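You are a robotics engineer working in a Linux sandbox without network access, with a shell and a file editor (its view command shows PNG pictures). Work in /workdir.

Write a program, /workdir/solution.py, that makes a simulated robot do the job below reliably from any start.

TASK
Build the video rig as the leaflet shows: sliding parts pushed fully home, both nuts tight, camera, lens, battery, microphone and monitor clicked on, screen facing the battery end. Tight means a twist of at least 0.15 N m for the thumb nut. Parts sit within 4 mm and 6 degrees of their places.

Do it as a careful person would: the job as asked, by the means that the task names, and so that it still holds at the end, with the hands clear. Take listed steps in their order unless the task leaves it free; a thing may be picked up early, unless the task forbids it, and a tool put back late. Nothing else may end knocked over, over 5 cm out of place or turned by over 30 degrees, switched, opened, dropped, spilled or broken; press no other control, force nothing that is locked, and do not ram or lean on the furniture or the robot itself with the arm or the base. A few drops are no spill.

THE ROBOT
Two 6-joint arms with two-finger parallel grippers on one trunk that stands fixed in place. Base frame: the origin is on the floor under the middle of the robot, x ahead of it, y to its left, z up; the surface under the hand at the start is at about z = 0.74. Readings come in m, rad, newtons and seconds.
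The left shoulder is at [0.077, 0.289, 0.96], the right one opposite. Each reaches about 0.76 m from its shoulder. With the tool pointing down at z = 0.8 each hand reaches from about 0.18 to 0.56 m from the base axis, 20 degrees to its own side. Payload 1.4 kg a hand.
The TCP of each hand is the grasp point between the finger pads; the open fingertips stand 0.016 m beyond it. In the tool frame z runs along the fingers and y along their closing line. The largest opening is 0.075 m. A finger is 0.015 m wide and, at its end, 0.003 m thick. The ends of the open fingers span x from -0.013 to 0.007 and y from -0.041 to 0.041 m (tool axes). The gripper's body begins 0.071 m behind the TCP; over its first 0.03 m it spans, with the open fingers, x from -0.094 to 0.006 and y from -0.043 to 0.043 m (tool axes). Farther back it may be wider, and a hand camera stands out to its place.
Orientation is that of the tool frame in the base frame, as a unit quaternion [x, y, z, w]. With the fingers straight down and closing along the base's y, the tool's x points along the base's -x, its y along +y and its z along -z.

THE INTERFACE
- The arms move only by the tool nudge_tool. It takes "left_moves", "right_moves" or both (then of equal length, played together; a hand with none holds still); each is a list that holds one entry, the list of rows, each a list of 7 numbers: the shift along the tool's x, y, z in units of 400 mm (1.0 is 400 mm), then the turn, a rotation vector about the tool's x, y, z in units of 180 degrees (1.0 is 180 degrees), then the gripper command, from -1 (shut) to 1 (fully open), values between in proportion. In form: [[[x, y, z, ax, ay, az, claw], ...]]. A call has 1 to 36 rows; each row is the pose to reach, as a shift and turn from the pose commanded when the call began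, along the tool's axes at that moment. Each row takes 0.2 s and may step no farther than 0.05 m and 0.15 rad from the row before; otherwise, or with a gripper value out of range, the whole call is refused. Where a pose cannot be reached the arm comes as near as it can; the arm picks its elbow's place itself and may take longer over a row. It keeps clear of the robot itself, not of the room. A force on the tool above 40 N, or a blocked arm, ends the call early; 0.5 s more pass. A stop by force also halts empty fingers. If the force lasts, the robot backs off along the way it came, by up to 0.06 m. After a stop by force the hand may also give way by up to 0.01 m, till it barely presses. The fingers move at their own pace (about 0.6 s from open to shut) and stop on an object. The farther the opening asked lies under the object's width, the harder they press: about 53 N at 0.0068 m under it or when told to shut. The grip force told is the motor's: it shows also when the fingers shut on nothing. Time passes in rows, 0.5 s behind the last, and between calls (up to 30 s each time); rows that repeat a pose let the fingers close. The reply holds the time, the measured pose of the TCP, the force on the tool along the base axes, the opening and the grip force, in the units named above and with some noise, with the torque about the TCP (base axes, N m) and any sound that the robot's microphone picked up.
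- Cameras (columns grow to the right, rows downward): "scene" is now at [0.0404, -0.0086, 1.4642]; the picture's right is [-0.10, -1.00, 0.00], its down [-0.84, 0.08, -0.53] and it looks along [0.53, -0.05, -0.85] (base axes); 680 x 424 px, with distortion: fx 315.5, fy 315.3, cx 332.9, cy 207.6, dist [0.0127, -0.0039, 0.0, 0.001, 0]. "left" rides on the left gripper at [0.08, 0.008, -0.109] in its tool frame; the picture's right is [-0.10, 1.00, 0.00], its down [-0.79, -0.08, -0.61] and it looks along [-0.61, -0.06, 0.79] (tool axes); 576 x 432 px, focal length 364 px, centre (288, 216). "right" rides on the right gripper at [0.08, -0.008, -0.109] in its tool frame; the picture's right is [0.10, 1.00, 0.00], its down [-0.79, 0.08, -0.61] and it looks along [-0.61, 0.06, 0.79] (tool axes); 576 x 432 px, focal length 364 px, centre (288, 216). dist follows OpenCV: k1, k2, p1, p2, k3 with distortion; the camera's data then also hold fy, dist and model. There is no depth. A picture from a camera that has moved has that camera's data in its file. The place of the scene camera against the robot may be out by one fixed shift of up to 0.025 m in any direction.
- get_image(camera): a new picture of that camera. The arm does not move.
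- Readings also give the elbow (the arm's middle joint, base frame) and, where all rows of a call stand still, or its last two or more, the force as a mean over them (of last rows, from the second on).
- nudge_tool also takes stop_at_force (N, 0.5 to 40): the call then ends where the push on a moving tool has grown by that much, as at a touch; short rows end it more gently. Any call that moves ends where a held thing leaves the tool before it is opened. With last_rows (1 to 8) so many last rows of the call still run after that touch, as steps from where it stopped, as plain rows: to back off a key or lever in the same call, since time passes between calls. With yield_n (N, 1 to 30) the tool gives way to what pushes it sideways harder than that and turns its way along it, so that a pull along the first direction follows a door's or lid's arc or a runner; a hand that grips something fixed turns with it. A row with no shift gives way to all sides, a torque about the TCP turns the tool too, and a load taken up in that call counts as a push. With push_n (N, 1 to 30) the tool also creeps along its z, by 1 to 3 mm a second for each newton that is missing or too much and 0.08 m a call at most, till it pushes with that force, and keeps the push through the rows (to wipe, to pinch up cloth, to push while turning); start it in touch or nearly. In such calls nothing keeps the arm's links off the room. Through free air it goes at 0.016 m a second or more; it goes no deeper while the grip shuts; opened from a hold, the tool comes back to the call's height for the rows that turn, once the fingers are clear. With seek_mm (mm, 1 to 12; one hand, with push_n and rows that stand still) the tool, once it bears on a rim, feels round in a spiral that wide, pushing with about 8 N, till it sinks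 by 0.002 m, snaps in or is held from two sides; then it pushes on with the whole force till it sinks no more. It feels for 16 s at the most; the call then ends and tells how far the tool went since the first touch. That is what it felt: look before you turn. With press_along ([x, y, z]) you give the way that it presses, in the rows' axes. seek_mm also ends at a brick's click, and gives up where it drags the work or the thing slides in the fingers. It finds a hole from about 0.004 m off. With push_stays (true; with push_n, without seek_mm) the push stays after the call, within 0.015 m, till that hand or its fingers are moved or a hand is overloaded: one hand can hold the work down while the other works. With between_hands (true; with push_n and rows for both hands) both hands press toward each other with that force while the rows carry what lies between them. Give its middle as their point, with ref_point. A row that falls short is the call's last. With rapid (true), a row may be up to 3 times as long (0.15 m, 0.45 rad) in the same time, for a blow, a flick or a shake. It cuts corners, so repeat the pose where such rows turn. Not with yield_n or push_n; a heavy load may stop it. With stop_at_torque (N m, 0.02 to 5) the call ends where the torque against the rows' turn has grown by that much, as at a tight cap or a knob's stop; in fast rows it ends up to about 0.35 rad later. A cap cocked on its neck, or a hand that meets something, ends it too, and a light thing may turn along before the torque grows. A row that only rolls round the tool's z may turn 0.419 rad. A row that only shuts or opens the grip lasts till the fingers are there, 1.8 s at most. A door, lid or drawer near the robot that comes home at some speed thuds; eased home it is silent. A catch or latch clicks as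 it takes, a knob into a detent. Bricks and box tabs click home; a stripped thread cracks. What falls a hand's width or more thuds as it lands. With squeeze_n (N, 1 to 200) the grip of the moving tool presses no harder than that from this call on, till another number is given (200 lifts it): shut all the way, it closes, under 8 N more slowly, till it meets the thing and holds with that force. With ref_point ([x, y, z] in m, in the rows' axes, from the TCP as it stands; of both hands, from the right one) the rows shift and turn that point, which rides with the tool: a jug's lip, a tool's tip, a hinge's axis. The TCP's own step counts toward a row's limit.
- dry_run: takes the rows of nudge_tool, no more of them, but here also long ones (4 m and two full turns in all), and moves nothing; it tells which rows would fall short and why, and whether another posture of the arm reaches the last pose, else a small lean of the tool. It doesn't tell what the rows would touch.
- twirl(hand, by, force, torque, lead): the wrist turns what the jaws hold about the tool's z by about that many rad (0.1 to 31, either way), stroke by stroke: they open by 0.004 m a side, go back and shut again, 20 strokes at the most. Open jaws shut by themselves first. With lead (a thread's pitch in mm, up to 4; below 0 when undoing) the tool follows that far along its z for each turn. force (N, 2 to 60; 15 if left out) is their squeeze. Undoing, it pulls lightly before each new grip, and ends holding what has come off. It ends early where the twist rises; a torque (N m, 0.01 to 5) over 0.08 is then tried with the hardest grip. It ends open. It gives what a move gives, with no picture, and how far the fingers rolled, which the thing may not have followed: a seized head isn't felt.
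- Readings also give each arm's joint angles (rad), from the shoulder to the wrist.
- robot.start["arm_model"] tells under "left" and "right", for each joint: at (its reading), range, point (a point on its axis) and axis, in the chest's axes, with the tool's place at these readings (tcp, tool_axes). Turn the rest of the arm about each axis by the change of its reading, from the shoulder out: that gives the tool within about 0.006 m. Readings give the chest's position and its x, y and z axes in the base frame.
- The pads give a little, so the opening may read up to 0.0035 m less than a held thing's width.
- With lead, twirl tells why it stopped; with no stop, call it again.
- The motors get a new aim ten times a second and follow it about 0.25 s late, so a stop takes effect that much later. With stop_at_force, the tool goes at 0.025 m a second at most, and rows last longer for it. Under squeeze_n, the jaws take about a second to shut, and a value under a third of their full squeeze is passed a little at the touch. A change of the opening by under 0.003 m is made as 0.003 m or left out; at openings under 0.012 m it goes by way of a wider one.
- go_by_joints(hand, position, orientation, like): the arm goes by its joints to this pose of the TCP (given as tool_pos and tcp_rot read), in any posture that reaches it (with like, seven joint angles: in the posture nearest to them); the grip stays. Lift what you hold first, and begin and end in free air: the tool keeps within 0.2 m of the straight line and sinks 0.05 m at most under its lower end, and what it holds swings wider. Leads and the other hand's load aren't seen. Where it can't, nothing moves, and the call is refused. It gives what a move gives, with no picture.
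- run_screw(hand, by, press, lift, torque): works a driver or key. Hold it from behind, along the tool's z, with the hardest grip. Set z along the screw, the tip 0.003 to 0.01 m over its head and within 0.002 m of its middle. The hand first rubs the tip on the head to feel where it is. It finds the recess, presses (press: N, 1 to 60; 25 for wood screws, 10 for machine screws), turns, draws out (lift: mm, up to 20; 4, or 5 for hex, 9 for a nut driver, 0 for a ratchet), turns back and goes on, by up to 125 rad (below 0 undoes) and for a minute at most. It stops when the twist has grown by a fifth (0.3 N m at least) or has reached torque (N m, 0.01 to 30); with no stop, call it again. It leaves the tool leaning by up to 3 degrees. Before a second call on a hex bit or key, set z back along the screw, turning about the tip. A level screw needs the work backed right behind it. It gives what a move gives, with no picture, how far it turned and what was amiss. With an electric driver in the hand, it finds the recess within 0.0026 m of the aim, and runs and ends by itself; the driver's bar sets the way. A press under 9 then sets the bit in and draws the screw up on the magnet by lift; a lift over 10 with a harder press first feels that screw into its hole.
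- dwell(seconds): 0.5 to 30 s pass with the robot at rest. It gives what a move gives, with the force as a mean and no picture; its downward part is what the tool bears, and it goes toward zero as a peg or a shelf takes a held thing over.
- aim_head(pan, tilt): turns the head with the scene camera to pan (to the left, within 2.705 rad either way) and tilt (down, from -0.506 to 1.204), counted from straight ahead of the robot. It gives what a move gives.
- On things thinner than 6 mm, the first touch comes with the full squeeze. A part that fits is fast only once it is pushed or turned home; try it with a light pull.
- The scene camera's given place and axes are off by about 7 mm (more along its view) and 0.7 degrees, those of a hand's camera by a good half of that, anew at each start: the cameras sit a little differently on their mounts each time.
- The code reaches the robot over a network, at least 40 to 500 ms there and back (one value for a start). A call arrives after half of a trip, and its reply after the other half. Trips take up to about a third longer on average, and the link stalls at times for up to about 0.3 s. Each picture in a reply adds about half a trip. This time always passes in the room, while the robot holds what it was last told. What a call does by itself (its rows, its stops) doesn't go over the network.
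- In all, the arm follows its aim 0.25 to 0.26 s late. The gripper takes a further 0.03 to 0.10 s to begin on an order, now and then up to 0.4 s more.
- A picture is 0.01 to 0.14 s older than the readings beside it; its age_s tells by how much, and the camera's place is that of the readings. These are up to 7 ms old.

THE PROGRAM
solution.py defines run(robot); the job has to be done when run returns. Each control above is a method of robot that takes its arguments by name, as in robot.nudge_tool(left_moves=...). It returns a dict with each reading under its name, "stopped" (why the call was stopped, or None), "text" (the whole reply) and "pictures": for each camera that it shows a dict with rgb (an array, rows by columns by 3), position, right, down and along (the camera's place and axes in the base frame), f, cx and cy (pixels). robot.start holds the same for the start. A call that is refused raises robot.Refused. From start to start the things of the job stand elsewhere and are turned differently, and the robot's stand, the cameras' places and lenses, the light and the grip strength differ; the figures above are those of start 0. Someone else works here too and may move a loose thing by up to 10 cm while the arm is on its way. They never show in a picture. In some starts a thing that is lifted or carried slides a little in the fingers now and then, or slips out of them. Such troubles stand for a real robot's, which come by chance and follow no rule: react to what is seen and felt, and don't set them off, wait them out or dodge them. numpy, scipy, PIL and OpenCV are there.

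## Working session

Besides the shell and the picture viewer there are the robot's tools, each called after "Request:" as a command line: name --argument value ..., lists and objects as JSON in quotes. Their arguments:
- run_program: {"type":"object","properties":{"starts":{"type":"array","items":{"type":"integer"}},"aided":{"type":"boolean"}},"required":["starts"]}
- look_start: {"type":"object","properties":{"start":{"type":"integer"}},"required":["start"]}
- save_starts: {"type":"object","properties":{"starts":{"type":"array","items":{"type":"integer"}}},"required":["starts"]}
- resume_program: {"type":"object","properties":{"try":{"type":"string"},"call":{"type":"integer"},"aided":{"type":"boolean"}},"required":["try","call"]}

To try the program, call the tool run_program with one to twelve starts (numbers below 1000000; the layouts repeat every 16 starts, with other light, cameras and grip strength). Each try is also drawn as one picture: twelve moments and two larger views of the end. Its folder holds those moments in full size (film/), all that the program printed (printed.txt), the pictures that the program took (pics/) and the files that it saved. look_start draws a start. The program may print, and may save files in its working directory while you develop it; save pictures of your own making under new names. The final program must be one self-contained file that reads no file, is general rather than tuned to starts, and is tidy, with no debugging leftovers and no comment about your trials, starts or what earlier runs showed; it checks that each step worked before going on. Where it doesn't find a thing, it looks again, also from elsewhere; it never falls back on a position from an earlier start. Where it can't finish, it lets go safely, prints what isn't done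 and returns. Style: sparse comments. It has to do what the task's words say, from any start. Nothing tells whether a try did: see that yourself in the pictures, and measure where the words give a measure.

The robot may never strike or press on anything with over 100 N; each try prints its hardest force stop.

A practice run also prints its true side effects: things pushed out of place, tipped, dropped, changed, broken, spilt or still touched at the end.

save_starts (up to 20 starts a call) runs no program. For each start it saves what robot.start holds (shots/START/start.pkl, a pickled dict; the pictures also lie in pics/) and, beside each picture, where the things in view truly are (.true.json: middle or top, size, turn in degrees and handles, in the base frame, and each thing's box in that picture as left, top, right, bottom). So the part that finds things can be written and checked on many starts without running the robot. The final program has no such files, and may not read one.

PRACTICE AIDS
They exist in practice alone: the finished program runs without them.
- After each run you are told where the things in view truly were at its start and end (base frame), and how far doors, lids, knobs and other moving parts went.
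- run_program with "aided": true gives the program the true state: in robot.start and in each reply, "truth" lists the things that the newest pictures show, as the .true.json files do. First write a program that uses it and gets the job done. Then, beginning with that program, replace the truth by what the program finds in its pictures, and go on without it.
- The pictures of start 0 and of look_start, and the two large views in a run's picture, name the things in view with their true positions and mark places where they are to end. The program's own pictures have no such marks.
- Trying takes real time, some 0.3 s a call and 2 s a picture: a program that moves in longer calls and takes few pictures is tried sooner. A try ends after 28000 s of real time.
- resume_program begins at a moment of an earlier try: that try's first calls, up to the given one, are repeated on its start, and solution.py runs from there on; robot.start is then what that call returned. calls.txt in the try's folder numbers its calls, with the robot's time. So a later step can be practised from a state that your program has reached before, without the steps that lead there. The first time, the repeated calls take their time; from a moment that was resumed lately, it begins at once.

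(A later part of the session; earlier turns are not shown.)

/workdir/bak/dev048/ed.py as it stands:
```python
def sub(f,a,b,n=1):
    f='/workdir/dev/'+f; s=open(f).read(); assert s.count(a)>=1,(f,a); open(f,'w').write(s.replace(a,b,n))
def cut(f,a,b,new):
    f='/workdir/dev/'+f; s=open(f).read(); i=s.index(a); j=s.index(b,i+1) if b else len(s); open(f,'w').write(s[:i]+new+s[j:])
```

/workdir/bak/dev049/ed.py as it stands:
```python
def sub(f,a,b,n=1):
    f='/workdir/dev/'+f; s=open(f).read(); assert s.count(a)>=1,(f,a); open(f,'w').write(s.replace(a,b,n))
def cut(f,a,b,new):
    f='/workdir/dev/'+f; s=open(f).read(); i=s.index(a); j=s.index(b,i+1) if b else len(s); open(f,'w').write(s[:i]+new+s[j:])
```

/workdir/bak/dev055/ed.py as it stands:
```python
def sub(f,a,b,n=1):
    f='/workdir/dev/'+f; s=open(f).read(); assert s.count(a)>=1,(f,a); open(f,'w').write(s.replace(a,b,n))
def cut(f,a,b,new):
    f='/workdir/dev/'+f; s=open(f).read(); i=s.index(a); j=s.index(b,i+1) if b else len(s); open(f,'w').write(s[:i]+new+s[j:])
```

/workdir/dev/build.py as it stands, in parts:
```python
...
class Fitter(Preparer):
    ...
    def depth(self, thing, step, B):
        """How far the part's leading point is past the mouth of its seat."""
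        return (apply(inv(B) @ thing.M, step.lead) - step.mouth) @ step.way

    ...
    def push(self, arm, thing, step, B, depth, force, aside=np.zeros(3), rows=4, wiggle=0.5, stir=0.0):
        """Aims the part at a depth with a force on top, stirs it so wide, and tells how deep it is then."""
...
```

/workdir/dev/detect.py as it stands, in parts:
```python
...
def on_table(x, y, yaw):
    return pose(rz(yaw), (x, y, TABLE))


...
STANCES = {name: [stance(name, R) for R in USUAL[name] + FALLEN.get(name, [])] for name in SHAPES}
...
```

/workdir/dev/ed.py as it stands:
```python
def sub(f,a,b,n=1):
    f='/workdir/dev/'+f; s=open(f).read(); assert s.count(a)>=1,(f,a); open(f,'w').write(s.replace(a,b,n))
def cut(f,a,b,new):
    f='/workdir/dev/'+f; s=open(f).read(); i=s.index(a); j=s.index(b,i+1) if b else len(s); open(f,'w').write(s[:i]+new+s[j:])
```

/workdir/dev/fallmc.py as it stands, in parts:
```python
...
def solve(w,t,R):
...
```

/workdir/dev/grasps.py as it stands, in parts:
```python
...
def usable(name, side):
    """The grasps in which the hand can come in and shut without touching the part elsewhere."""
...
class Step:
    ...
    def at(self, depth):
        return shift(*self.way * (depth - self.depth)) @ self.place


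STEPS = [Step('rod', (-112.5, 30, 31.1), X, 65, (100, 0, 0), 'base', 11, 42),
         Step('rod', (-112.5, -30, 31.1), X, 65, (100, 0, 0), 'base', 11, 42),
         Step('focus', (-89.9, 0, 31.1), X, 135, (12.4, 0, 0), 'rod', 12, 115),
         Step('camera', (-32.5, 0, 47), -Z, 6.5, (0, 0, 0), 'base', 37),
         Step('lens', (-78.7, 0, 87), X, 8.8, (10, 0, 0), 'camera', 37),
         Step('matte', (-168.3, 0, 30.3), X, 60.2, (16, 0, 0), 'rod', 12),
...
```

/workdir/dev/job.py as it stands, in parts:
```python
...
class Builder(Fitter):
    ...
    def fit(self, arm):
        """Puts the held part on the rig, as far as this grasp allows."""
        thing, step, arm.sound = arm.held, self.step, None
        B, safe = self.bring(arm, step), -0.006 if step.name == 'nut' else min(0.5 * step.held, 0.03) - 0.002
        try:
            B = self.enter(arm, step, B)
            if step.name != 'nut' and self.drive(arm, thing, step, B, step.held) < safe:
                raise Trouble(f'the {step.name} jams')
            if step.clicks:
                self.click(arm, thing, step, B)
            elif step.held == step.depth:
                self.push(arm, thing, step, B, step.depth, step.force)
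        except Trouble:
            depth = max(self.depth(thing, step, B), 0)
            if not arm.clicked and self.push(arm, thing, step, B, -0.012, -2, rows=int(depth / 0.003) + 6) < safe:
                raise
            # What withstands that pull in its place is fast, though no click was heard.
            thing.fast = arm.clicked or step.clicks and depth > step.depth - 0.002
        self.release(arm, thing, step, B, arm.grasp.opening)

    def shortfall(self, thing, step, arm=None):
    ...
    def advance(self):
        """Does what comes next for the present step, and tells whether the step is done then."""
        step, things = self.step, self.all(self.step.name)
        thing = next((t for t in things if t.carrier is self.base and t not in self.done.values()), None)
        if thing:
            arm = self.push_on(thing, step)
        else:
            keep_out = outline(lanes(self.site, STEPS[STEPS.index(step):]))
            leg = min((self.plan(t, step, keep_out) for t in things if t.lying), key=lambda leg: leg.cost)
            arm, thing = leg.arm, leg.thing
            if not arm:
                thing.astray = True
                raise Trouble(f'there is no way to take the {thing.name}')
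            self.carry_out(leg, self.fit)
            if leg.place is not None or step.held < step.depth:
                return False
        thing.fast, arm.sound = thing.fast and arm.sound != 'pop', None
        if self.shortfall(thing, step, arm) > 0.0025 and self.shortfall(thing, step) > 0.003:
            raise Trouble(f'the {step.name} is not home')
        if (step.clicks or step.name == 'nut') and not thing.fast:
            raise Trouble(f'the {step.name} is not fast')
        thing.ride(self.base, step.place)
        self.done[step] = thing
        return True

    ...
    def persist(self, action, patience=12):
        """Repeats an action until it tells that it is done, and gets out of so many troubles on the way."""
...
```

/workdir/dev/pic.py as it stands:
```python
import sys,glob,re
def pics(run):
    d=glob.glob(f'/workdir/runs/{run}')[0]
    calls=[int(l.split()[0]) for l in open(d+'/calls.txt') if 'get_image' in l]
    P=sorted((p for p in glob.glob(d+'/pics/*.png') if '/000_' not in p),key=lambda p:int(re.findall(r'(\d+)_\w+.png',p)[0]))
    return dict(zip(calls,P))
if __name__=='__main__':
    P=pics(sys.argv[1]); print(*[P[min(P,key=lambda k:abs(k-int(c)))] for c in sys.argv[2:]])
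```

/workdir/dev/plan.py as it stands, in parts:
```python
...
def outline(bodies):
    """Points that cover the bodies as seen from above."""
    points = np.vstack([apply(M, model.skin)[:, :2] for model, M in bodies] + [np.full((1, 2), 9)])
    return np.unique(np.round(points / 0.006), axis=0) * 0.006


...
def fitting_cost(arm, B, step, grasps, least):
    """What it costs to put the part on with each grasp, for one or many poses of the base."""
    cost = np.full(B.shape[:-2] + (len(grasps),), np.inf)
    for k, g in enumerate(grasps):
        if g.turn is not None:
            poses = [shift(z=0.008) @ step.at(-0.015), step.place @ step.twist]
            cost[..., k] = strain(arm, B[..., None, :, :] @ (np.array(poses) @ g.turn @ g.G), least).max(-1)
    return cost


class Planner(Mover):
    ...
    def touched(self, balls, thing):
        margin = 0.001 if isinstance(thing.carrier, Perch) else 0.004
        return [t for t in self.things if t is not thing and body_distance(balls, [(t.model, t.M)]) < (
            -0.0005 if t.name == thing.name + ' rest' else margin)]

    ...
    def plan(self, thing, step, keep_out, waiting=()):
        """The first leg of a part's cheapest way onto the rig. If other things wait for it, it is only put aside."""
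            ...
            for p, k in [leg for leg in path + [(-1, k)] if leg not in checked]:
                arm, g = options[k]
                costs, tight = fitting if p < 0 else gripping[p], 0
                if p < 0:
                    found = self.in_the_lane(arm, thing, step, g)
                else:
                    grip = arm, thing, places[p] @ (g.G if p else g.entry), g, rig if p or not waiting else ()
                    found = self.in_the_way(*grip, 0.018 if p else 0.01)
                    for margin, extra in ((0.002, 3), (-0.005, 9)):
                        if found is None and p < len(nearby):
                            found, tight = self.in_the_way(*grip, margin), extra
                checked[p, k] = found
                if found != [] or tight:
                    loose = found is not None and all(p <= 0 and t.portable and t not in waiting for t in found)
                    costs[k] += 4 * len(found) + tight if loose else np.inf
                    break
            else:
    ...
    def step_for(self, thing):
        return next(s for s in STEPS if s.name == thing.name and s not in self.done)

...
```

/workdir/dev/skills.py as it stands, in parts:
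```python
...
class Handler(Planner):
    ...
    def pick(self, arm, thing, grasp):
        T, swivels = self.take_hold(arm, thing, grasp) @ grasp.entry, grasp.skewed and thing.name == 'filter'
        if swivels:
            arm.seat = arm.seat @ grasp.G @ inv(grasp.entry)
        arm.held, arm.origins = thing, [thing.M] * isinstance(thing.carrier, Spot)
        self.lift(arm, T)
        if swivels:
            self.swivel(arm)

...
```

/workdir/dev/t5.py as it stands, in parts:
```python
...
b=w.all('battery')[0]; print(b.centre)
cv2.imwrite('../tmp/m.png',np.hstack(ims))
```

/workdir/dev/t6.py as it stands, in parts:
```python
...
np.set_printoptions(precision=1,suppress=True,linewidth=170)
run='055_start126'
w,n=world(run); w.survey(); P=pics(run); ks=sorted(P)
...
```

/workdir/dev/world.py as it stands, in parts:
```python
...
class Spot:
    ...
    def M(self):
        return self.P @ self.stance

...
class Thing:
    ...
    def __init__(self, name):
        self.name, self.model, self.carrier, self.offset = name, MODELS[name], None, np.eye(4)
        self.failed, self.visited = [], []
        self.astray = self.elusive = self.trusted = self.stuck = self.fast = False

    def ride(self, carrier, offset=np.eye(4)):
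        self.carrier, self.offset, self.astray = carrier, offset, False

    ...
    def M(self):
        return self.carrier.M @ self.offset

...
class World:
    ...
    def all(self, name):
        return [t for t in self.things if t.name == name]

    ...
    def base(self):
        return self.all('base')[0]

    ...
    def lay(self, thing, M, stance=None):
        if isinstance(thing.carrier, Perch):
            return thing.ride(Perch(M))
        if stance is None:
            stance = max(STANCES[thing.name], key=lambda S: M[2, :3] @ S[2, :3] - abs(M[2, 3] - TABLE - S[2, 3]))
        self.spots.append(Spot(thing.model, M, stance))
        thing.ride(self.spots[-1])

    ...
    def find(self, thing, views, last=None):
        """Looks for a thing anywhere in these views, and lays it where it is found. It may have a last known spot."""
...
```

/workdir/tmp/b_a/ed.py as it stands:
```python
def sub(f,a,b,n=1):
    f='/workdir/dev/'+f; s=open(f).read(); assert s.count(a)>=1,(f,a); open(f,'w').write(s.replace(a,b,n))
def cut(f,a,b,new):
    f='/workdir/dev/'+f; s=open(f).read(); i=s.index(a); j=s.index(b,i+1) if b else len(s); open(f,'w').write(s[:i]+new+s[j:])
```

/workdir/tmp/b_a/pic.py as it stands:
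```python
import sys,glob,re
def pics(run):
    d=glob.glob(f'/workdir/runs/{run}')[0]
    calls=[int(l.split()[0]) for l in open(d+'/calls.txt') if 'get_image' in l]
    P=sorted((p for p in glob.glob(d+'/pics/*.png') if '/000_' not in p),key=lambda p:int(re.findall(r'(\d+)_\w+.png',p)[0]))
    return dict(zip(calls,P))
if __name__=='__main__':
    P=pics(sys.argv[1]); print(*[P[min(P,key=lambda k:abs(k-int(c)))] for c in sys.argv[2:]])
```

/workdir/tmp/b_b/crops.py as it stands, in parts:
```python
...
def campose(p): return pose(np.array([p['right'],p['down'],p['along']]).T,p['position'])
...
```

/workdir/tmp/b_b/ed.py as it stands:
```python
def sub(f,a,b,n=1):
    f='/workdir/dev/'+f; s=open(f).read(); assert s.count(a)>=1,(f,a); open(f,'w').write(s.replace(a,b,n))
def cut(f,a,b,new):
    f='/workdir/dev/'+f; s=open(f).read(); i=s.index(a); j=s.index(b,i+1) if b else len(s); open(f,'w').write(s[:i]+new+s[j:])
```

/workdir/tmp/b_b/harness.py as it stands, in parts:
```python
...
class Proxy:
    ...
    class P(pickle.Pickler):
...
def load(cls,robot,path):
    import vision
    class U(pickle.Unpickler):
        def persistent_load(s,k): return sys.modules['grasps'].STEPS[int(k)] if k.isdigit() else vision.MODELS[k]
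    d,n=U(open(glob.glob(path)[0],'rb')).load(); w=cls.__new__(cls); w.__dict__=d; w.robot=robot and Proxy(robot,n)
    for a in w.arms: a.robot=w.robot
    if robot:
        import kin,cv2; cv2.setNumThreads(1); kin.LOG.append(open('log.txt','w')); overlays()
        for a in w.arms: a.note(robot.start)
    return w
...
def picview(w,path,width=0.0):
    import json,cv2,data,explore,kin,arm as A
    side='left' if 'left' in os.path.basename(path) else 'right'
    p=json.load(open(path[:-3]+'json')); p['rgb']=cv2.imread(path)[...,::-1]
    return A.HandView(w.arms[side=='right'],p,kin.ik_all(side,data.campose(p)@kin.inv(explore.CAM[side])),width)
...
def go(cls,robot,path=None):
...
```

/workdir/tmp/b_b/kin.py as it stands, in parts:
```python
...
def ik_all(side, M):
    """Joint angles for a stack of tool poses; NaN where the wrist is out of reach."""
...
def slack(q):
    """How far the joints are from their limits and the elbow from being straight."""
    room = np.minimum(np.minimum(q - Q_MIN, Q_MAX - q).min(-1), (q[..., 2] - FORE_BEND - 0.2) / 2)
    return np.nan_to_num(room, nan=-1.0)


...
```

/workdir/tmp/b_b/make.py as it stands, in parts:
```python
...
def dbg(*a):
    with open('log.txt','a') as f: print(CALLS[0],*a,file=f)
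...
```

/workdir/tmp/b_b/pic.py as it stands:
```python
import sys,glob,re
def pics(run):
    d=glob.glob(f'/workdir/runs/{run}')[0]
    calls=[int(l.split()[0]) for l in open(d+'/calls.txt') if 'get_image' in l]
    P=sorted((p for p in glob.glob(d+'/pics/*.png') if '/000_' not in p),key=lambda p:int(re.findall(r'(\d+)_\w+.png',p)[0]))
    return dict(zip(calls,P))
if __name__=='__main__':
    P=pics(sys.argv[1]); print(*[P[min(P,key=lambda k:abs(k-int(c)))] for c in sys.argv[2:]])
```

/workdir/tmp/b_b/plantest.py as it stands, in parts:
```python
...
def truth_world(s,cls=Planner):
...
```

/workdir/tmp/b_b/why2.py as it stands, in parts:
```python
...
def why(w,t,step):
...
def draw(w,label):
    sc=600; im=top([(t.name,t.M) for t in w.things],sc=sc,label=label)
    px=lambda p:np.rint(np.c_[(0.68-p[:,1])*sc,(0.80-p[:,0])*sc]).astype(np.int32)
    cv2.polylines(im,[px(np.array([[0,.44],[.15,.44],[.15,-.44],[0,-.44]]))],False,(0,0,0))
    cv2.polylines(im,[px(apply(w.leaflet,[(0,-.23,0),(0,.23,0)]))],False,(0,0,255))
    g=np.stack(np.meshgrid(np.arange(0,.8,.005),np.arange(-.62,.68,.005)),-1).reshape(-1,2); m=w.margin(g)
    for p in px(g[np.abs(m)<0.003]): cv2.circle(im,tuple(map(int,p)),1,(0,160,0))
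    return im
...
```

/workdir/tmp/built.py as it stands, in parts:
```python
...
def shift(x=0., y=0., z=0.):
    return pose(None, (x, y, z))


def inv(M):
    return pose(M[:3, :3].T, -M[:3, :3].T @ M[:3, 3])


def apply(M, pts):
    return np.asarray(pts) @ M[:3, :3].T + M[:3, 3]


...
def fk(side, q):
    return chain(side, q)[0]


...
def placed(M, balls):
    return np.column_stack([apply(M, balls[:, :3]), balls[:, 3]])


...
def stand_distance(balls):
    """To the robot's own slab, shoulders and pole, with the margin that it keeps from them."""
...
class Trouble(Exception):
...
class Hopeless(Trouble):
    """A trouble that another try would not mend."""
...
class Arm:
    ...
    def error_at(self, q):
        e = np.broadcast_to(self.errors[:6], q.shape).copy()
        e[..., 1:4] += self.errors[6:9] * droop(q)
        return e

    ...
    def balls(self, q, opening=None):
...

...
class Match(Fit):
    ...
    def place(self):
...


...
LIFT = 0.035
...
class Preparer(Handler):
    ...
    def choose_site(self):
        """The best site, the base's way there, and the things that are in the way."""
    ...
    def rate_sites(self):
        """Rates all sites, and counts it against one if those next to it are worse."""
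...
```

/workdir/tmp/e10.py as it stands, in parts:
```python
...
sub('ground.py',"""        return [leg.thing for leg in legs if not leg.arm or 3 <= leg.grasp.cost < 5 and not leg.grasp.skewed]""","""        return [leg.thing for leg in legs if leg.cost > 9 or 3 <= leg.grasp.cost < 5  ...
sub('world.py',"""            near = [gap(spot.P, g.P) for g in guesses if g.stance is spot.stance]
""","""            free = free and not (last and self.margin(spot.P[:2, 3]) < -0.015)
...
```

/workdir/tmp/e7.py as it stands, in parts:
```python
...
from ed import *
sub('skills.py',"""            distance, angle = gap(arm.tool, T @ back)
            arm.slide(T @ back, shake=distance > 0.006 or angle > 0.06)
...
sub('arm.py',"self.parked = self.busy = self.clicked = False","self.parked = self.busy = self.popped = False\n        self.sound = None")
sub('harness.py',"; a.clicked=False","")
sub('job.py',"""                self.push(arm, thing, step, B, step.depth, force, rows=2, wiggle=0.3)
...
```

```bash
cd /workdir/dev; export OMP_NUM_THREADS=1 OPENBLAS_NUM_THREADS=1; python - <<'E'
from ed import *
sub('plan.py',"margin = 0.001 if isinstance(thing.carrier, Perch) else 0.004","margin = -0.001 if thing.cramped else 0.001 if isinstance(thing.carrier, Perch) else 0.004")
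sub('world.py',"self.astray = self.elusive = self.trusted = self.stuck = self.fast = False","self.astray = self.elusive = self.trusted = self.stuck = self.cramped = self.fast = False")
sub('job.py',"""                thing.astray = True
                raise Trouble(f'there is no way""","""                thing.astray = thing.cramped = True
                raise Trouble(f'there is no way""")
sub('skills.py',"""        arm.held, arm.origins = thing, [thing.M] * isinstance(thing.carrier, Spot)
""","""        arm.held, arm.origins, thing.cramped = thing, [thing.M] * isinstance(thing.carrier, Spot), False
""")
sub('harness.py',"    for a in w.arms: a.robot=w.robot\n    if robot:","    for a in w.arms: a.robot=w.robot\n    for t in w.things: t.__dict__.setdefault('cramped',False)\n    if robot:")
E
cat > t7.py <<'E'
from fallmc import *
from why2 import why,draw
from pic import pics
np.set_printoptions(precision=1,suppress=True,linewidth=170)
w=harness.load(Builder,None,'../tmp/ready/ck_s126.pkl'); P=pics('055_start126'); w.step=STEPS[4]
w.lay(w.base,on_table(0.356,0.009,np.radians(-95))); w.site=w.base.M
for st in STEPS[:4]:
    t=[t for t in w.all(st.name) if t.lying][0]; t.ride(w.base,st.place); w.done[st]=t
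v=[harness.picview(w,P[c]) for c in P if 338<c<356]; b=w.all('battery')[0]; sp=b.carrier; b.carrier=None; print(len(v),w.find(b,v,sp),b.centre*1000,b.M[:3,:3])
t=w.all('lens')[0]; why(w,t,w.step); why(w,b,STEPS[6]); t.cramped=True; why(w,t,w.step); cv2.imwrite('../tmp/m.png',draw(w,'a')); print(solve(w,t,np.random.default_rng(0)))
E
python t7.py | cut -c1-600
```

```text
6 True [196.6 -46.3 756. ] [[ 0.  -0.4 -0.9]
 [ 0.   0.9 -0.4]
 [ 1.   0.   0. ]]
  lens [188.6  45.4 770. ] -88 [0. 0. 1.] 0 {'l None': 35, 'l reach': 24, 'l fit []': 6, 'r reach': 41, 'r None': 18} [-0.02, 0.02] places 158 [(23, 14), (25, -12), (29, -46), (29, -13), (29, 48), (37, -44), (37, 50), (45, -42), (45, 51), (46, -34), (52, 30)]
  battery [196.6 -46.3 756. ] 22 [1. 0. 0.] 0 {'l None': 27, "l ['base', 'lens']": 1, "l ['base', 'camera', 'lens']": 1, 'l reach': 7, 'l fit []': 10, 'r None': 17, 'r reach': 17, "r ['base', 'camera', 'lens']": 2, 'r fit None': 4, 'r fit []': 8} [0.0, 0.01] places 928 [(23, -10), (23, -5), (24, 16), (27, -12), (29, -46), (29, 48), (37, -44), (37, 50), (45, -42), (45, 51), (46, -34), (49, 27)]
  lens [188.6  45.4 770. ] -88 [0. 0. 1.] 0 {'l None': 35, 'l reach': 24, 'l fit []': 6, 'r reach': 41, 'r None': 18} [-0.02, 0.02] places 158 [(23, 14), (25, -12), (29, -46), (29, -13), (29, 48), (37, -44), (37, 50), (45, -42), (45, 51), (46, -34), (52, 30)]
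ll
```

View /workdir/tmp/m.png

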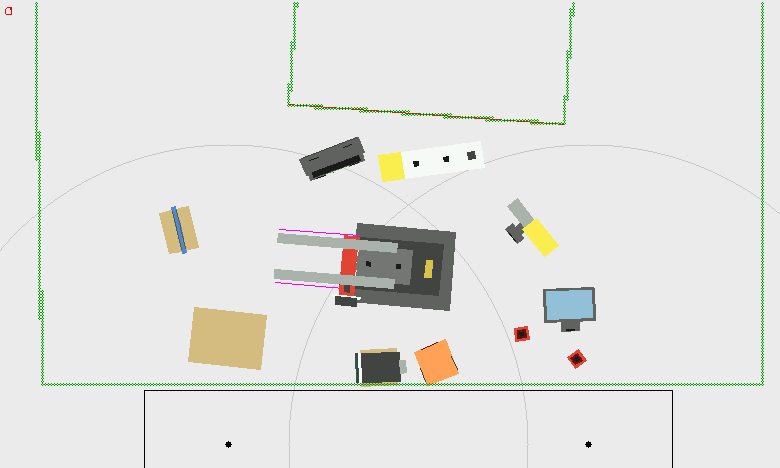

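```bash
cd /workdir/dev; export OMP_NUM_THREADS=1 OPENBLAS_NUM_THREADS=1; cat > t8.py <<'E'
from fallmc import *
np.set_printoptions(precision=0,suppress=True,linewidth=190)
w=harness.load(Builder,None,'../tmp/ready/ck_s126.pkl'); t=w.all('lens')[0]
def show(G,n=12):
  out=[]
  for arm in w.arms:
    for g in G(arm):
        T=t.M@g.entry; poses=np.array([T, T @ shift(z=-0.02), T @ shift(z=-0.045), shift(z=LIFT) @ T]); qs,room=arm.solve(poses)
        if room.min()<0 or T[2,2]>-0.2: continue
        B=[placed(fk(arm.side,q-arm.error_at(q))@inv(arm.at(q)),arm.balls(q,g.opening)) for q in qs]; D=[stand_distance(b) for b in B]; j=np.argmin(D)
        k=np.argmin([stand_distance(x[None]) for x in B[j]])
        out.append((D[j],f"{arm.side} w{g.width*1000:.0f} z{T[:3,2]*100} x{T[:3,0]*100} room {room.min():.2f} D{np.array(D)*1000} ball {B[j][k]*1000} {apply(inv(fk(arm.side,qs[j]-arm.error_at(qs[j]))),B[j][k,:3])*1000} {[x.name for x in w.touched(np.vstack([arm.balls(q,g.opening) for q in qs]),t)]}"))
  for d,s in sorted(out,reverse=True)[:n]: print(s)
if __name__=='__main__': show(lambda arm:usable('lens',arm.side))
E
python t8.py; grep -h "would meet" ../runs/04[3-9]_start*/log.txt | grep body | cut -c1-160 | head -20
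```

```text
left w22 z[-71.  -2. -71.] x[ -3. 100.   0.] room 0.13 D[-1. 14. 32. -1.] ball [164.   0. 811.   0.] [ -0. -21.  16.] []
left w22 z[-50.  -2. -87.] x[ -3. 100.   0.] room 0.41 D[-2.  8. 20. -2.] ball [163.  -1. 806.   0.] [  0. -21.  16.] []
left w22 z[-26.  -1. -97.] x[ -3. 100.   0.] room 0.63 D[-4.  1.  9. -3.] ball [161.   8. 832.   0.] [  8. -38. -48.] []
right w48 z[-36.  -1. -93.] x[   3. -100.    0.] room 0.32 D[-8. -1.  8. -8.] ball [157.  46. 810.   0.] [ 0. 32. 16.] []
right w48 z[-24.  -1. -97.] x[   3. -100.    0.] room 0.43 D[-9. -3.  3. -8.] ball [156.  40. 837.   0.] [  8.  49. -48.] []
left w48 z[-36.  -1. -93.] x[ -3. 100.   0.] room 0.60 D[-14.  -6.   3. -14.] ball [151.  44. 809.   0.] [  0. -32.  16.] []
left w48 z[-43.  -1. -90.] x[ -3. 100.   0.] room 0.55 D[-14.  -6.   5. -14.] ball [151.  56. 812.   0.] [  0. -34.  16.] []
left w48 z[-24.  -1. -97.] x[ -3. 100.   0.] room 0.69 D[-17. -10.  -3. -14.] ball [148.  53. 837.   0.] [  8. -50. -48.] []
left w48 z[-25.  -1. -97.] x[ -3. 100.   0.] room 0.70 D[-18. -11.  -5. -16.] ball [147.  64. 837.   0.] [  8. -51. -48.] []
left w22 z[   0.    0. -100.] x[ -3. 100.   0.] room 0.72 D[-22. -17. -10. -12.] ball [143.   7. 833.   0.] [  8. -40. -57.] []
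right w46 z[ -1.  21. -98.] x[  3. -98. -21.] room 0.70 D[-24. -18. -12. -13.] ball [138.  26. 833.   0.] [  8.  52. -48.] []
right w46 z[   0.    0. -100.] x[   3. -100.    0.] room 0.55 D[-24. -17. -12. -13.] ball [141.  39. 830.   0.] [  8.  49. -41.] []
1117 TEXT  row 2 (row 2: the arm would meet the robot's body; short by 0.012 m and 0.0 rad) 13
1117 TROUBLE the right arm would meet the robot's body
371 TEXT  row 3 (row 3: the arm would meet the robot's body; short by 0.013 m and 0.0 rad) 14
371 TROUBLE the left arm would meet the robot's body
1139 TEXT  row 2 (row 2: the arm would meet the robot's body; short by 0.011 m and 0.0 rad) 13
1139 TROUBLE the right arm would meet the robot's body
```

```bash
cd /workdir/runs; for s in 120 121 124 125 127 128 130 131; do echo "== $s $(tail -1 055_start$s/calls.txt)"; cat 055_start$s/printed.txt | cut -c1-130; done; echo; grep -h "TROUBLE" 04[59]_start*/log.txt | cut -d' ' -f3- | sed 's/row [0-9]*//; s/left/X/g; s/right/X/g' | cut -c1-90 | sort | uniq -c | sort -rn
```

```text
== 120 1294 3145.5 s nudge_tool
Trying again: the right arm stopped in row 5 (right hand): the held thing left the tool; the commanded pose is now the measured on
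The camera has fallen.
The matte has slid in the fingers.
Trying again: the left arm stopped in row 3 (left hand): the force on the tool passed its limit at 40 N (the readings are from aft
The filter has slid in the fingers.
The rig is built.
== 121 1197 2827.0 s nudge_tool
Trying again: the grip on the matte failed.
Trying again: the left arm stopped in row 5 (left hand): the held thing left the tool; the commanded pose is now the measured one.
The matte has fallen.
The matte has slid in the fingers.
Trying again: the battery does not go on.
Trying again: the nut is not where it was.
The mic has slid in the fingers.
The rig is built.
== 124 1100 2588.9 s nudge_tool
The rig is built.
== 125 1200 3054.2 s nudge_tool
Trying again: the plate is not where it was.
The monitor has slid in the fingers.
The rig is built.
== 127 1093 2903.5 s nudge_tool
The camera has slid in the fingers.
The rig is built.
== 128 1463 3336.7 s nudge_tool
Trying again: the hand does not get to the camera.
Trying again: the rod is not where it was.
The camera has slid in the fingers.
Trying again: the focus is not where it was.
The rig is built.
== 130 1227 2890.4 s nudge_tool
Trying again: the right arm stopped in row 13 (right hand): the held thing left the tool; the commanded pose is now the measured o
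The monitor has fallen.
Trying again: the left arm stopped in row 6 (left hand): the held thing left the tool; the commanded pose is now the measured one.
The matte has fallen.
Trying again: the battery is not where it was.
The battery has slid in the fingers.
The mic has slid in the fingers.
Trying again: the right arm cannot reach.
The rig is built.
== 131 1293 2906.6 s nudge_tool
Trying again: the right arm stopped in row 6 (right hand): the held thing left the tool; the commanded pose is now the measured on
The battery has fallen.
The rig is built.

     13 there is no way to take the rod
     13 there is no way to take the monitor
     11 the X arm stopped in  (X hand): the held thing X the tool; the commanded pose is now the m
      7 the plate is not where it was
      2 the nut is not where it was
      2 the monitor is not where it was
      2 the mic is not where it was
      2 the lens is not where it was
      2 the grip on the matte failed
      2 the X arm would meet the robot's body
      1 there is no way to take the plate
      1 there is no way to take the lens
      1 the rod is not where it was
      1 the rod does not show
      1 the plate is nowhere to be seen
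      1 the hand slides off the rod
      1 the hand does not get to the camera
      1 the grip on the focus failed
      1 the focus jams
      1 the filter has slid in the fingers
      1 the battery is not where it was
      1 the X arm cannot reach
```

```bash
cd /workdir/dev; export OMP_NUM_THREADS=1; cat > trace.py <<'E'
# trace.py RUN lo hi : tool poses of the pictures
import sys; sys.path.insert(0,'/workdir/dev')
from pic import pics
from kin import *
import json, explore, data
P=pics(sys.argv[1]); np.set_printoptions(precision=0,suppress=True,linewidth=170)
for c in sorted(P):
    f=P[c]; side='left' if 'left' in f else 'right'
    p=json.load(open(f[:-3]+'json')); T=data.campose(p)@inv(explore.CAM[side]); q=ik_all(side,T)
    if int(sys.argv[2])<=c<=int(sys.argv[3]): print(c,side[0],','.join(f'{x*1000:.0f}' for x in T[:3,3]),f'{float(slack(q)):.2f}',end=' | ')
print()
E
grep go_by ../runs/055_start120/calls.txt | cut -d' ' -f1 | tr '\n' ' '; echo; python trace.py 055_start120 440 760;  echo; python trace.py 055_start130 1050 1230
```

```text
1 3 40 58 81 103 122 144 159 182 205 228 276 323 405 432 452 467 474 488 545 601 635 653 671 714 752 762 805 835 959 962 982 1098 1119 1153 1172 1190 1208 
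441 r 539,-284,833 0.76 | 444 r 554,-211,830 0.27 | 451 r 553,-265,842 0.14 | 455 r 545,-212,850 0.16 | 457 r 550,-208,853 0.12 | 463 r 551,-205,829 0.16 | 469 r 532,-257,932 0.21 | 471 r 433,-251,909 0.27 | 473 r 405,-141,905 0.32 | 476 r 551,-147,863 0.49 | 487 r 518,-208,865 0.63 | 490 r 553,-220,858 0.12 | 492 r 549,-222,850 0.13 | 497 r 550,-221,827 0.17 | 499 r 425,23,878 0.22 | 504 r 426,-24,853 0.36 | 543 r 420,-32,891 0.26 | 547 l 367,493,829 0.62 | 553 l 368,492,805 0.63 | 555 l 276,38,846 0.65 | 561 l 340,30,836 0.52 | 581 r 461,-171,813 0.53 | 600 l 353,27,877 0.42 | 604 l 384,298,887 0.23 | 609 l 385,301,887 0.23 | 612 l 267,108,880 0.61 | 615 l 267,93,880 0.63 | 632 l 317,56,914 0.47 | 637 r 294,-184,804 0.86 | 643 r 296,-184,793 0.86 | 645 r 530,-284,795 0.27 | 652 r 528,-283,800 0.26 | 655 r 490,-244,802 0.76 | 661 r 520,-276,791 0.72 | 663 r 310,-249,818 0.43 | 670 r 295,-289,826 0.52 | 674 r 304,-247,830 0.81 | 680 r 307,-243,819 0.81 | 682 r 477,-81,866 0.26 | 688 r 473,-87,850 0.31 | 712 r 477,-81,873 0.24 | 716 l 515,451,881 0.16 | 721 l 518,451,889 0.11 | 723 l 392,46,984 0.03 | 727 l 331,48,970 0.22 | 751 l 333,48,1019 0.10 | 754 l 519,450,888 0.10 | 

1054 r 348,-272,799 0.18 | 1056 r 470,-296,836 0.56 | 1063 r 437,-283,807 0.47 | 1067 r 476,-323,827 0.49 | 1069 r 476,-327,820 0.48 | 1077 r 475,-307,801 0.51 | 1080 r 422,15,927 0.13 | 1086 r 416,15,898 0.24 | 1105 r 425,-1,941 0.08 | 1109 r 385,-459,831 0.58 | 1116 r 420,-492,830 0.74 | 1118 r 429,-363,835 0.66 | 1125 r 428,-318,836 0.52 | 1128 r 427,-383,841 0.31 | 1136 r 428,-375,834 0.34 | 1138 r 417,-120,959 0.36 | 1143 r 415,-113,939 0.42 | 1172 r 405,-118,964 0.32 | 1175 l 464,156,815 0.42 | 1190 l 457,158,809 0.46 | 1192 l 397,161,811 0.63 | 1206 l 394,161,807 0.64 | 1208 l 332,-20,863 0.20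 | 1210 l 427,135,829 0.53 | 1225 l 421,142,821 0.54 | 
```

```bash
cd /workdir/dev; export OMP_NUM_THREADS=1 OPENBLAS_NUM_THREADS=1; cat entry.py; python - <<'E'
from ed import *
sub('plan.py',"poses = [shift(z=0.008) @ step.at(-0.015), step.place @ step.twist]","poses = [shift(z=0.008) @ step.at(-0.015), step.at(-0.008) @ step.twist, step.place]")
sub('plan.py',"((0.002, 3), (-0.005, 9))","((0.002, 3), (-0.002, 6), (-0.005, 12))")
cut('job.py',"""            depth = max(self.depth(thing, step, B), 0)
""","            # What withstands","""            depth = max(self.depth(thing, step, B), 0)
            if not arm.clicked:
                with contextlib.suppress(Trouble):
                    self.push(arm, thing, step, B, -0.012, -2, rows=int(depth / 0.003) + 6)
                if self.depth(thing, step, B) < safe:
                    raise
""")
E
sed -n '/def fit/,/def shortfall/p' job.py
cat > falltest.py <<'E'
import sys,os,time; sys.path.insert(0,'/workdir/dev')
import harness,job,kin
from job import *
PLANS={84:[('focus',1),('matte',1),('nut',1),('lens',1)],92:[('focus',2),('matte',2),('monitor',4),('nut',3)]}
class D(Builder):
    goal=None
    def placements(s,thing,keep_out,stances=None):
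        P=super().placements(thing,keep_out,stances)
        if s.goal and s.goal[0] is thing and not stances and thing.lying: P=P+[(M,c-60) for M,c in super().placements(thing,keep_out,[s.goal[1]])]
        return P
    def build(s):
        s.survey(); s.rate_sites(); s.site=s.choose_site()[0]; dbg(s.mark('survey')); s.carry_on()
    def carry_on(s):
        for name,k in PLANS[int(os.getcwd().split('start')[-1])]:
            t=s.all(name)[0]; S=STANCES[name][k]; step=s.step_for(t); keep=outline([])
            def down():
                if t.M[2,:3]@S[2,:3]>0.97: return True
                leg=s.plan(t,step,keep,[s.base])
                if not leg.arm: raise Trouble('no way down')
                s.carry_out(leg); dbg('NOW',t.M[2,:3]*10)
            def up():
                if t.M[2,2]>0.97: return True
                leg=s.plan(t,step,keep)
                if not leg.arm: t.astray=t.cramped=True; raise Trouble('no way up')
                s.carry_out(leg); dbg('NOW',t.M[2,:3]*10)
            def limited(f):
                n=[0]
                def g():
                    n[0]+=1
                    if n[0]>7: raise Hopeless('too many legs')
                    return f()
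                return g
            try:
                s.goal=(t,S); s.persist(limited(down),2); s.goal=None; dbg('LAID',name,k); dbg(s.mark(f'laid{name}{k}'))
                t.astray=True; s.persist(limited(up),3); dbg('RIGHTED',name,k); print('righted',name,k)
            except Trouble as e: dbg('GAVE UP',name,k,e); print('gave up',name,k,e); s.goal=None; t.astray=False
E
cat > ../solution.py <<'E'
import sys; sys.path.insert(0,'/workdir/dev')
def run(robot):
    import harness,falltest
    harness.go(falltest.D,robot)
E
cat > t9.py <<'E'
from plantest import *
import falltest,kin,os
from job import *
np.set_printoptions(precision=1,suppress=True,linewidth=170)
kin.LOG[:]=[open('/dev/null','w')]
class T(falltest.D):
    def survey(s): pass
    def mark(s,t): return t
    def search(s,t): t.astray=False
    def set_free(s,a): pass
    def carry_out(s,leg,finish=None): print('  ',leg.thing.name,leg.arm.side,leg.grasp.width,leg.place[2,:3]); s.lay(leg.thing,leg.place); leg.thing.visited.append(leg.place)
n=int(sys.argv[1]); os.makedirs(f'/workdir/tmp/start{n}',exist_ok=True); os.chdir(f'/workdir/tmp/start{n}'); truth_world(n%16,T).build()
E
python t9.py 84 > ../tmp/a.txt 2>&1 & python t9.py 92; wait; cat ../tmp/a.txt
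```

```text
# entry.py name RUNPREFIX.. : pushes during each entry
import sys,re,glob
name=sys.argv[1]
for d in sorted(sum([glob.glob(f'/workdir/runs/{p}*') for p in sys.argv[2:]],[])):
    cur=None; out=[]
    for l in open(d+'/log.txt'):
        m=re.match(r'(\d+)\s+hold (\w+)',l)
        if m: cur=m[2]
        if re.match(r'\d+ (push on|DONE|TROUBLE)',l) or 'fitted' in l:
            if out: print(d[-11:],' '.join(out), '|',re.sub(r'\s+',' ',l)[:62].split('[')[0])
            out=[]; cur=None
        m=re.match(r'(\d+)\s+push (\S+) (\S+) \[(.*?)\] \[(.*?)\] \[(.*?)\]',l)
        if m and cur==name:
            p=[float(x) for x in m[4].split()]; f=[float(x) for x in m[6].split()]
            k=0 if name in('rod','focus','lens','matte','battery') else 2
            lat=(sum(x*x for x in p)-p[k]**2)**.5
            out.append(f'{float(m[2]):.0f}/{m[3]}:{p[k]*(1 if k==0 else -1):.1f}'+(f'({lat:.0f})' if m[2]=='5.0' else ''))
    def fit(self, arm):
        """Puts the held part on the rig, as far as this grasp allows."""
        thing, step, arm.sound = arm.held, self.step, None
        B, safe = self.bring(arm, step), -0.006 if step.name == 'nut' else min(0.5 * step.held, 0.03) - 0.002
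        try:
            B = self.enter(arm, step, B)
            if step.name != 'nut' and self.drive(arm, thing, step, B, step.held) < safe:
                raise Trouble(f'the {step.name} jams')
            if step.clicks:
                self.click(arm, thing, step, B)
            elif step.held == step.depth:
                self.push(arm, thing, step, B, step.depth, step.force)
        except Trouble:
            depth = max(self.depth(thing, step, B), 0)
            if not arm.clicked:
                with contextlib.suppress(Trouble):
                    self.push(arm, thing, step, B, -0.012, -2, rows=int(depth / 0.003) + 6)
                if self.depth(thing, step, B) < safe:
                    raise
            # What withstands that pull in its place is fast, though no click was heard.
            thing.fast = arm.clicked or step.clicks and depth > step.depth - 0.002
        self.release(arm, thing, step, B, arm.grasp.opening)

    def shortfall(self, thing, step, arm=None):
   focus left 0.0248 [0. 0. 1.]
   focus left 0.035 [-1.  -0.1  0.2]
   focus left 0.035 [0. 0. 1.]
righted focus 2
   matte right 0.03 [1. 0. 0.]
   matte left 0.03 [0. 0. 1.]
righted matte 2
   monitor right 0.03 [ 1.   0.  -0.1]
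   monitor right 0.054 [0. 1. 0.]
   monitor right 0.054 [0. 1. 0.]
   monitor left 0.054 [-1.   0.  -0.1]
   monitor left 0.054 [0. 1. 0.]
   monitor left 0.016 [0. 1. 0.]
   monitor left 0.016 [0. 0. 1.]
righted monitor 4
   nut right 0.022 [0. 0. 1.]
   nut right 0.022 [-0.8  0.   0.6]
   nut right 0.022 [0. 0. 1.]
righted nut 3
   focus left 0.0248 [0. 0. 1.]
   focus left 0.035 [ 1.  -0.1  0.2]
   focus left 0.035 [0. 0. 1.]
righted focus 1
   matte left 0.04 [0. 0. 1.]
   matte left 0.0025 [-1.  0.  0.]
   matte left 0.0025 [0. 0. 1.]
righted matte 1
   nut left 0.022 [0. 0. 1.]
   nut left 0.022 [0. 0. 1.]
   nut left 0.022 [0. 0. 1.]
   nut left 0.022 [0. 0. 1.]
   nut left 0.022 [0. 0. 1.]
   nut left 0.022 [0. 0. 1.]
   nut left 0.022 [0. 0. 1.]
Traceback (most recent call last):
  File "/workdir/dev/job.py", line 264, in persist
    if action():
       ~~~~~~^^
  File "/workdir/dev/falltest.py", line 30, in g
    if n[0]>7: raise Hopeless('too many legs')
               ^^^^^^^^^^^^^^^^^^^^^^^^^^^^^^^
arm.Hopeless: too many legs

During handling of the above exception, another exception occurred:

Traceback (most recent call last):
  File "/workdir/dev/t9.py", line 12, in <module>
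    n=int(sys.argv[1]); os.makedirs(f'/workdir/tmp/start{n}',exist_ok=True); os.chdir(f'/workdir/tmp/start{n}'); truth_world(n%16,T).build()
                                                                                                                 ~~~~~~~~~~~~~~~~~~~~~~~~~^^
  File "/workdir/dev/falltest.py", line 12, in build
    s.survey(); s.rate_sites(); s.site=s.choose_site()[0]; dbg(s.mark('survey')); s.carry_on()
                                                                                  ~~~~~~~~~~^^
  File "/workdir/dev/falltest.py", line 34, in carry_on
    s.goal=(t,S); s.persist(limited(down),2); s.goal=None; dbg('LAID',name,k); dbg(s.mark(f'laid{name}{k}'))
                  ~~~~~~~~~^^^^^^^^^^^^^^^^^
  File "/workdir/dev/job.py", line 266, in persist
    except (Trouble, self.robot.Refused) as trouble:
                     ^^^^^^^^^^^^^^^^^^
AttributeError: 'Fake' object has no attribute 'Refused'
```

```bash
cd /workdir/dev; export OMP_NUM_THREADS=1 OPENBLAS_NUM_THREADS=1; python - <<'E'
from ed import *
sub('falltest.py',"('nut',1),('lens',1)]","('lens',1),('nut',-3),('nut',-2),('nut',1)]")
sub('falltest.py',"S=STANCES[name][k]","S=STANCES[name][abs(k)]")
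sub('falltest.py',"                t.astray=True; s.persist","                if k<0: continue\n                t.astray=True; s.persist")
E
python t9.py 84 2>&1 | tail -22 | cut -c1-100
```

```text
   focus left 0.0248 [0. 0. 1.]
   focus left 0.035 [ 1.  -0.1  0.2]
   focus left 0.035 [0. 0. 1.]
righted focus 1
   matte left 0.04 [0. 0. 1.]
   matte left 0.0025 [-1.  0.  0.]
   matte left 0.0025 [0. 0. 1.]
righted matte 1
   lens left 0.0484 [0. 0. 1.]
   lens left 0.0484 [1. 0. 0.]
   lens left 0.0484 [0.3 0.  0.9]
righted lens 1
   nut left 0.022 [0. 0. 1.]
   nut left 0.022 [-0.8  0.   0.6]
   nut left 0.022 [-1.  0.  0.]
   nut left 0.022 [-0.3  0.  -0.9]
   nut left 0.022 [-0.9  0.  -0.3]
   nut right 0.022 [-1.  0.  0.]
   nut right 0.022 [-0.3  0.   0.9]
righted nut 1
```

Request:
run_program --starts '[84,92]' --aided true

```text
start 84: the program ran to its end; ended at 976 s after 377 calls; force stops 0; side effects: none; picture: runs/057_start84/film.png
truly, at the start (base frame, m): rig base middle [0.379, 0.08, 0.769], turned -85.0 degrees; support rod middle [0.238, 0.434, 0.759], turned 155.0 degrees; support rod middle [0.284, 0.413, 0.759], turned 155.0 degrees; focus unit middle [0.463, 0.334, 0.774], turned 43.0 degrees; matte box middle [0.241, 0.656, 0.794], turned -69.0 degrees; filter frame middle [0.507, 0.586, 0.795], turned -81.0 degrees; top plate middle [0.557, -0.323, 0.749], turned 98.0 degrees; box camera middle [0.292, -0.359, 0.769], turned -19.0 degrees; camera lens middle [0.236, 0.152, 0.77], turned 151.0 degrees; rig battery middle [0.409, -0.087, 0.756], turned 19.0 degrees; thumb nut middle [0.271, -0.077, 0.748], turned 29.0 degrees; thumb nut middle [0.23, 0.034, 0.748], turned -156.0 degrees; camera microphone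 middle [0.284, -0.245, 0.755], turned 0.0 degrees; camera monitor middle [0.644, -0.128, 0.752], turned -172.0 degrees; rod rest middle [0.261, 0.424, 0.749], turned -115.0 degrees; filter rest middle [0.507, 0.586, 0.755], turned -81.0 degrees
truly, at the end (base frame, m): rig base middle [0.379, 0.08, 0.769], turned -85.0 degrees; support rod middle [0.238, 0.434, 0.759], turned 155.0 degrees; support rod middle [0.284, 0.413, 0.759], turned 155.0 degrees; focus unit middle [0.442, 0.334, 0.774], turned 157.0 degrees; matte box middle [0.329, 0.255, 0.794], turned -134.0 degrees; filter frame middle [0.507, 0.586, 0.795], turned -81.0 degrees; top plate middle [0.557, -0.323, 0.749], turned 98.0 degrees; box camera middle [0.292, -0.359, 0.769], turned -19.0 degrees; camera lens middle [0.426, 0.484, 0.764], turned 23.0 degrees; rig battery middle [0.409, -0.087, 0.756], turned 19.0 degrees; thumb nut middle [0.271, -0.077, 0.748], turned 29.0 degrees; thumb nut middle [0.24, 0.588, 0.748], turned 68.0 degrees; camera microphone middle [0.442, -0.341, 0.765], turned 68.0 degrees; camera monitor middle [0.644, -0.128, 0.752], turned -172.0 degrees; rod rest middle [0.261, 0.424, 0.749], turned -115.0 degrees; filter rest middle [0.507, 0.586, 0.755], turned -81.0 degrees
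Trying again: the grip on the focus failed.
Trying again: the focus is not where it was.
righted focus 1
righted matte 1
righted lens 1
Trying again: the rod is not where it was.
Trying again: the nut is not where it was.
righted nut 1

start 92: the program ran to its end; ended at 888 s after 354 calls; force stops 0; side effects: none; picture: runs/057_start92/film.png
truly, at the start (base frame, m): rig base middle [0.492, -0.105, 0.769], turned -45.0 degrees; support rod middle [0.25, 0.216, 0.759], turned -174.0 degrees; support rod middle [0.3, 0.221, 0.759], turned -174.0 degrees; focus unit middle [0.435, 0.245, 0.774], turned -144.0 degrees; matte box middle [0.418, 0.092, 0.794], turned 165.0 degrees; filter frame middle [0.47, 0.384, 0.795], turned -66.0 degrees; top plate middle [0.519, -0.282, 0.749], turned 8.0 degrees; box camera middle [0.357, -0.334, 0.769], turned 99.0 degrees; camera lens middle [0.291, -0.031, 0.77], turned 154.0 degrees; rig battery middle [0.323, -0.477, 0.756], turned 174.0 degrees; thumb nut middle [0.25, -0.173, 0.748], turned -13.0 degrees; thumb nut middle [0.41, -0.449, 0.748], turned -156.0 degrees; camera microphone middle [0.538, -0.534, 0.755], turned 44.0 degrees; camera monitor middle [0.49, -0.385, 0.752], turned -111.0 degrees; lens rest middle [0.294, -0.028, 0.746], turned -115.0 degrees; rod rest middle [0.275, 0.218, 0.749], turned -84.0 degrees
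truly, at the end (base frame, m): rig base middle [0.492, -0.105, 0.769], turned -45.0 degrees; support rod middle [0.25, 0.216, 0.759], turned -174.0 degrees; support rod middle [0.3, 0.221, 0.759], turned -174.0 degrees; matte box middle [0.321, 0.405, 0.76], turned -108.0 degrees; filter frame middle [0.47, 0.384, 0.795], turned -66.0 degrees; top plate middle [0.519, -0.282, 0.749], turned 8.0 degrees; box camera middle [0.357, -0.334, 0.769], turned 99.0 degrees; camera lens middle [0.291, -0.031, 0.77], turned 154.0 degrees; rig battery middle [0.323, -0.477, 0.756], turned 174.0 degrees; thumb nut middle [0.41, -0.449, 0.748], turned -156.0 degrees; camera microphone middle [0.538, -0.534, 0.755], turned 44.0 degrees; camera monitor middle [0.447, -0.515, 0.774], turned -45.0 degrees; rod rest middle [0.275, 0.218, 0.749], turned -84.0 degrees; filter rest middle [0.47, 0.384, 0.755], turned -66.0 degrees
righted focus 2
The matte has slid in the fingers.
Trying again: the hand does not get to the matte.
Trying again: the matte is not where it was.
Trying again: the hand does not get to the matte.
gave up matte 2 the matte is not where it was
The monitor has slid in the fingers.
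Trying again: the monitor is not where it was.
righted monitor 4
righted nut 3
```

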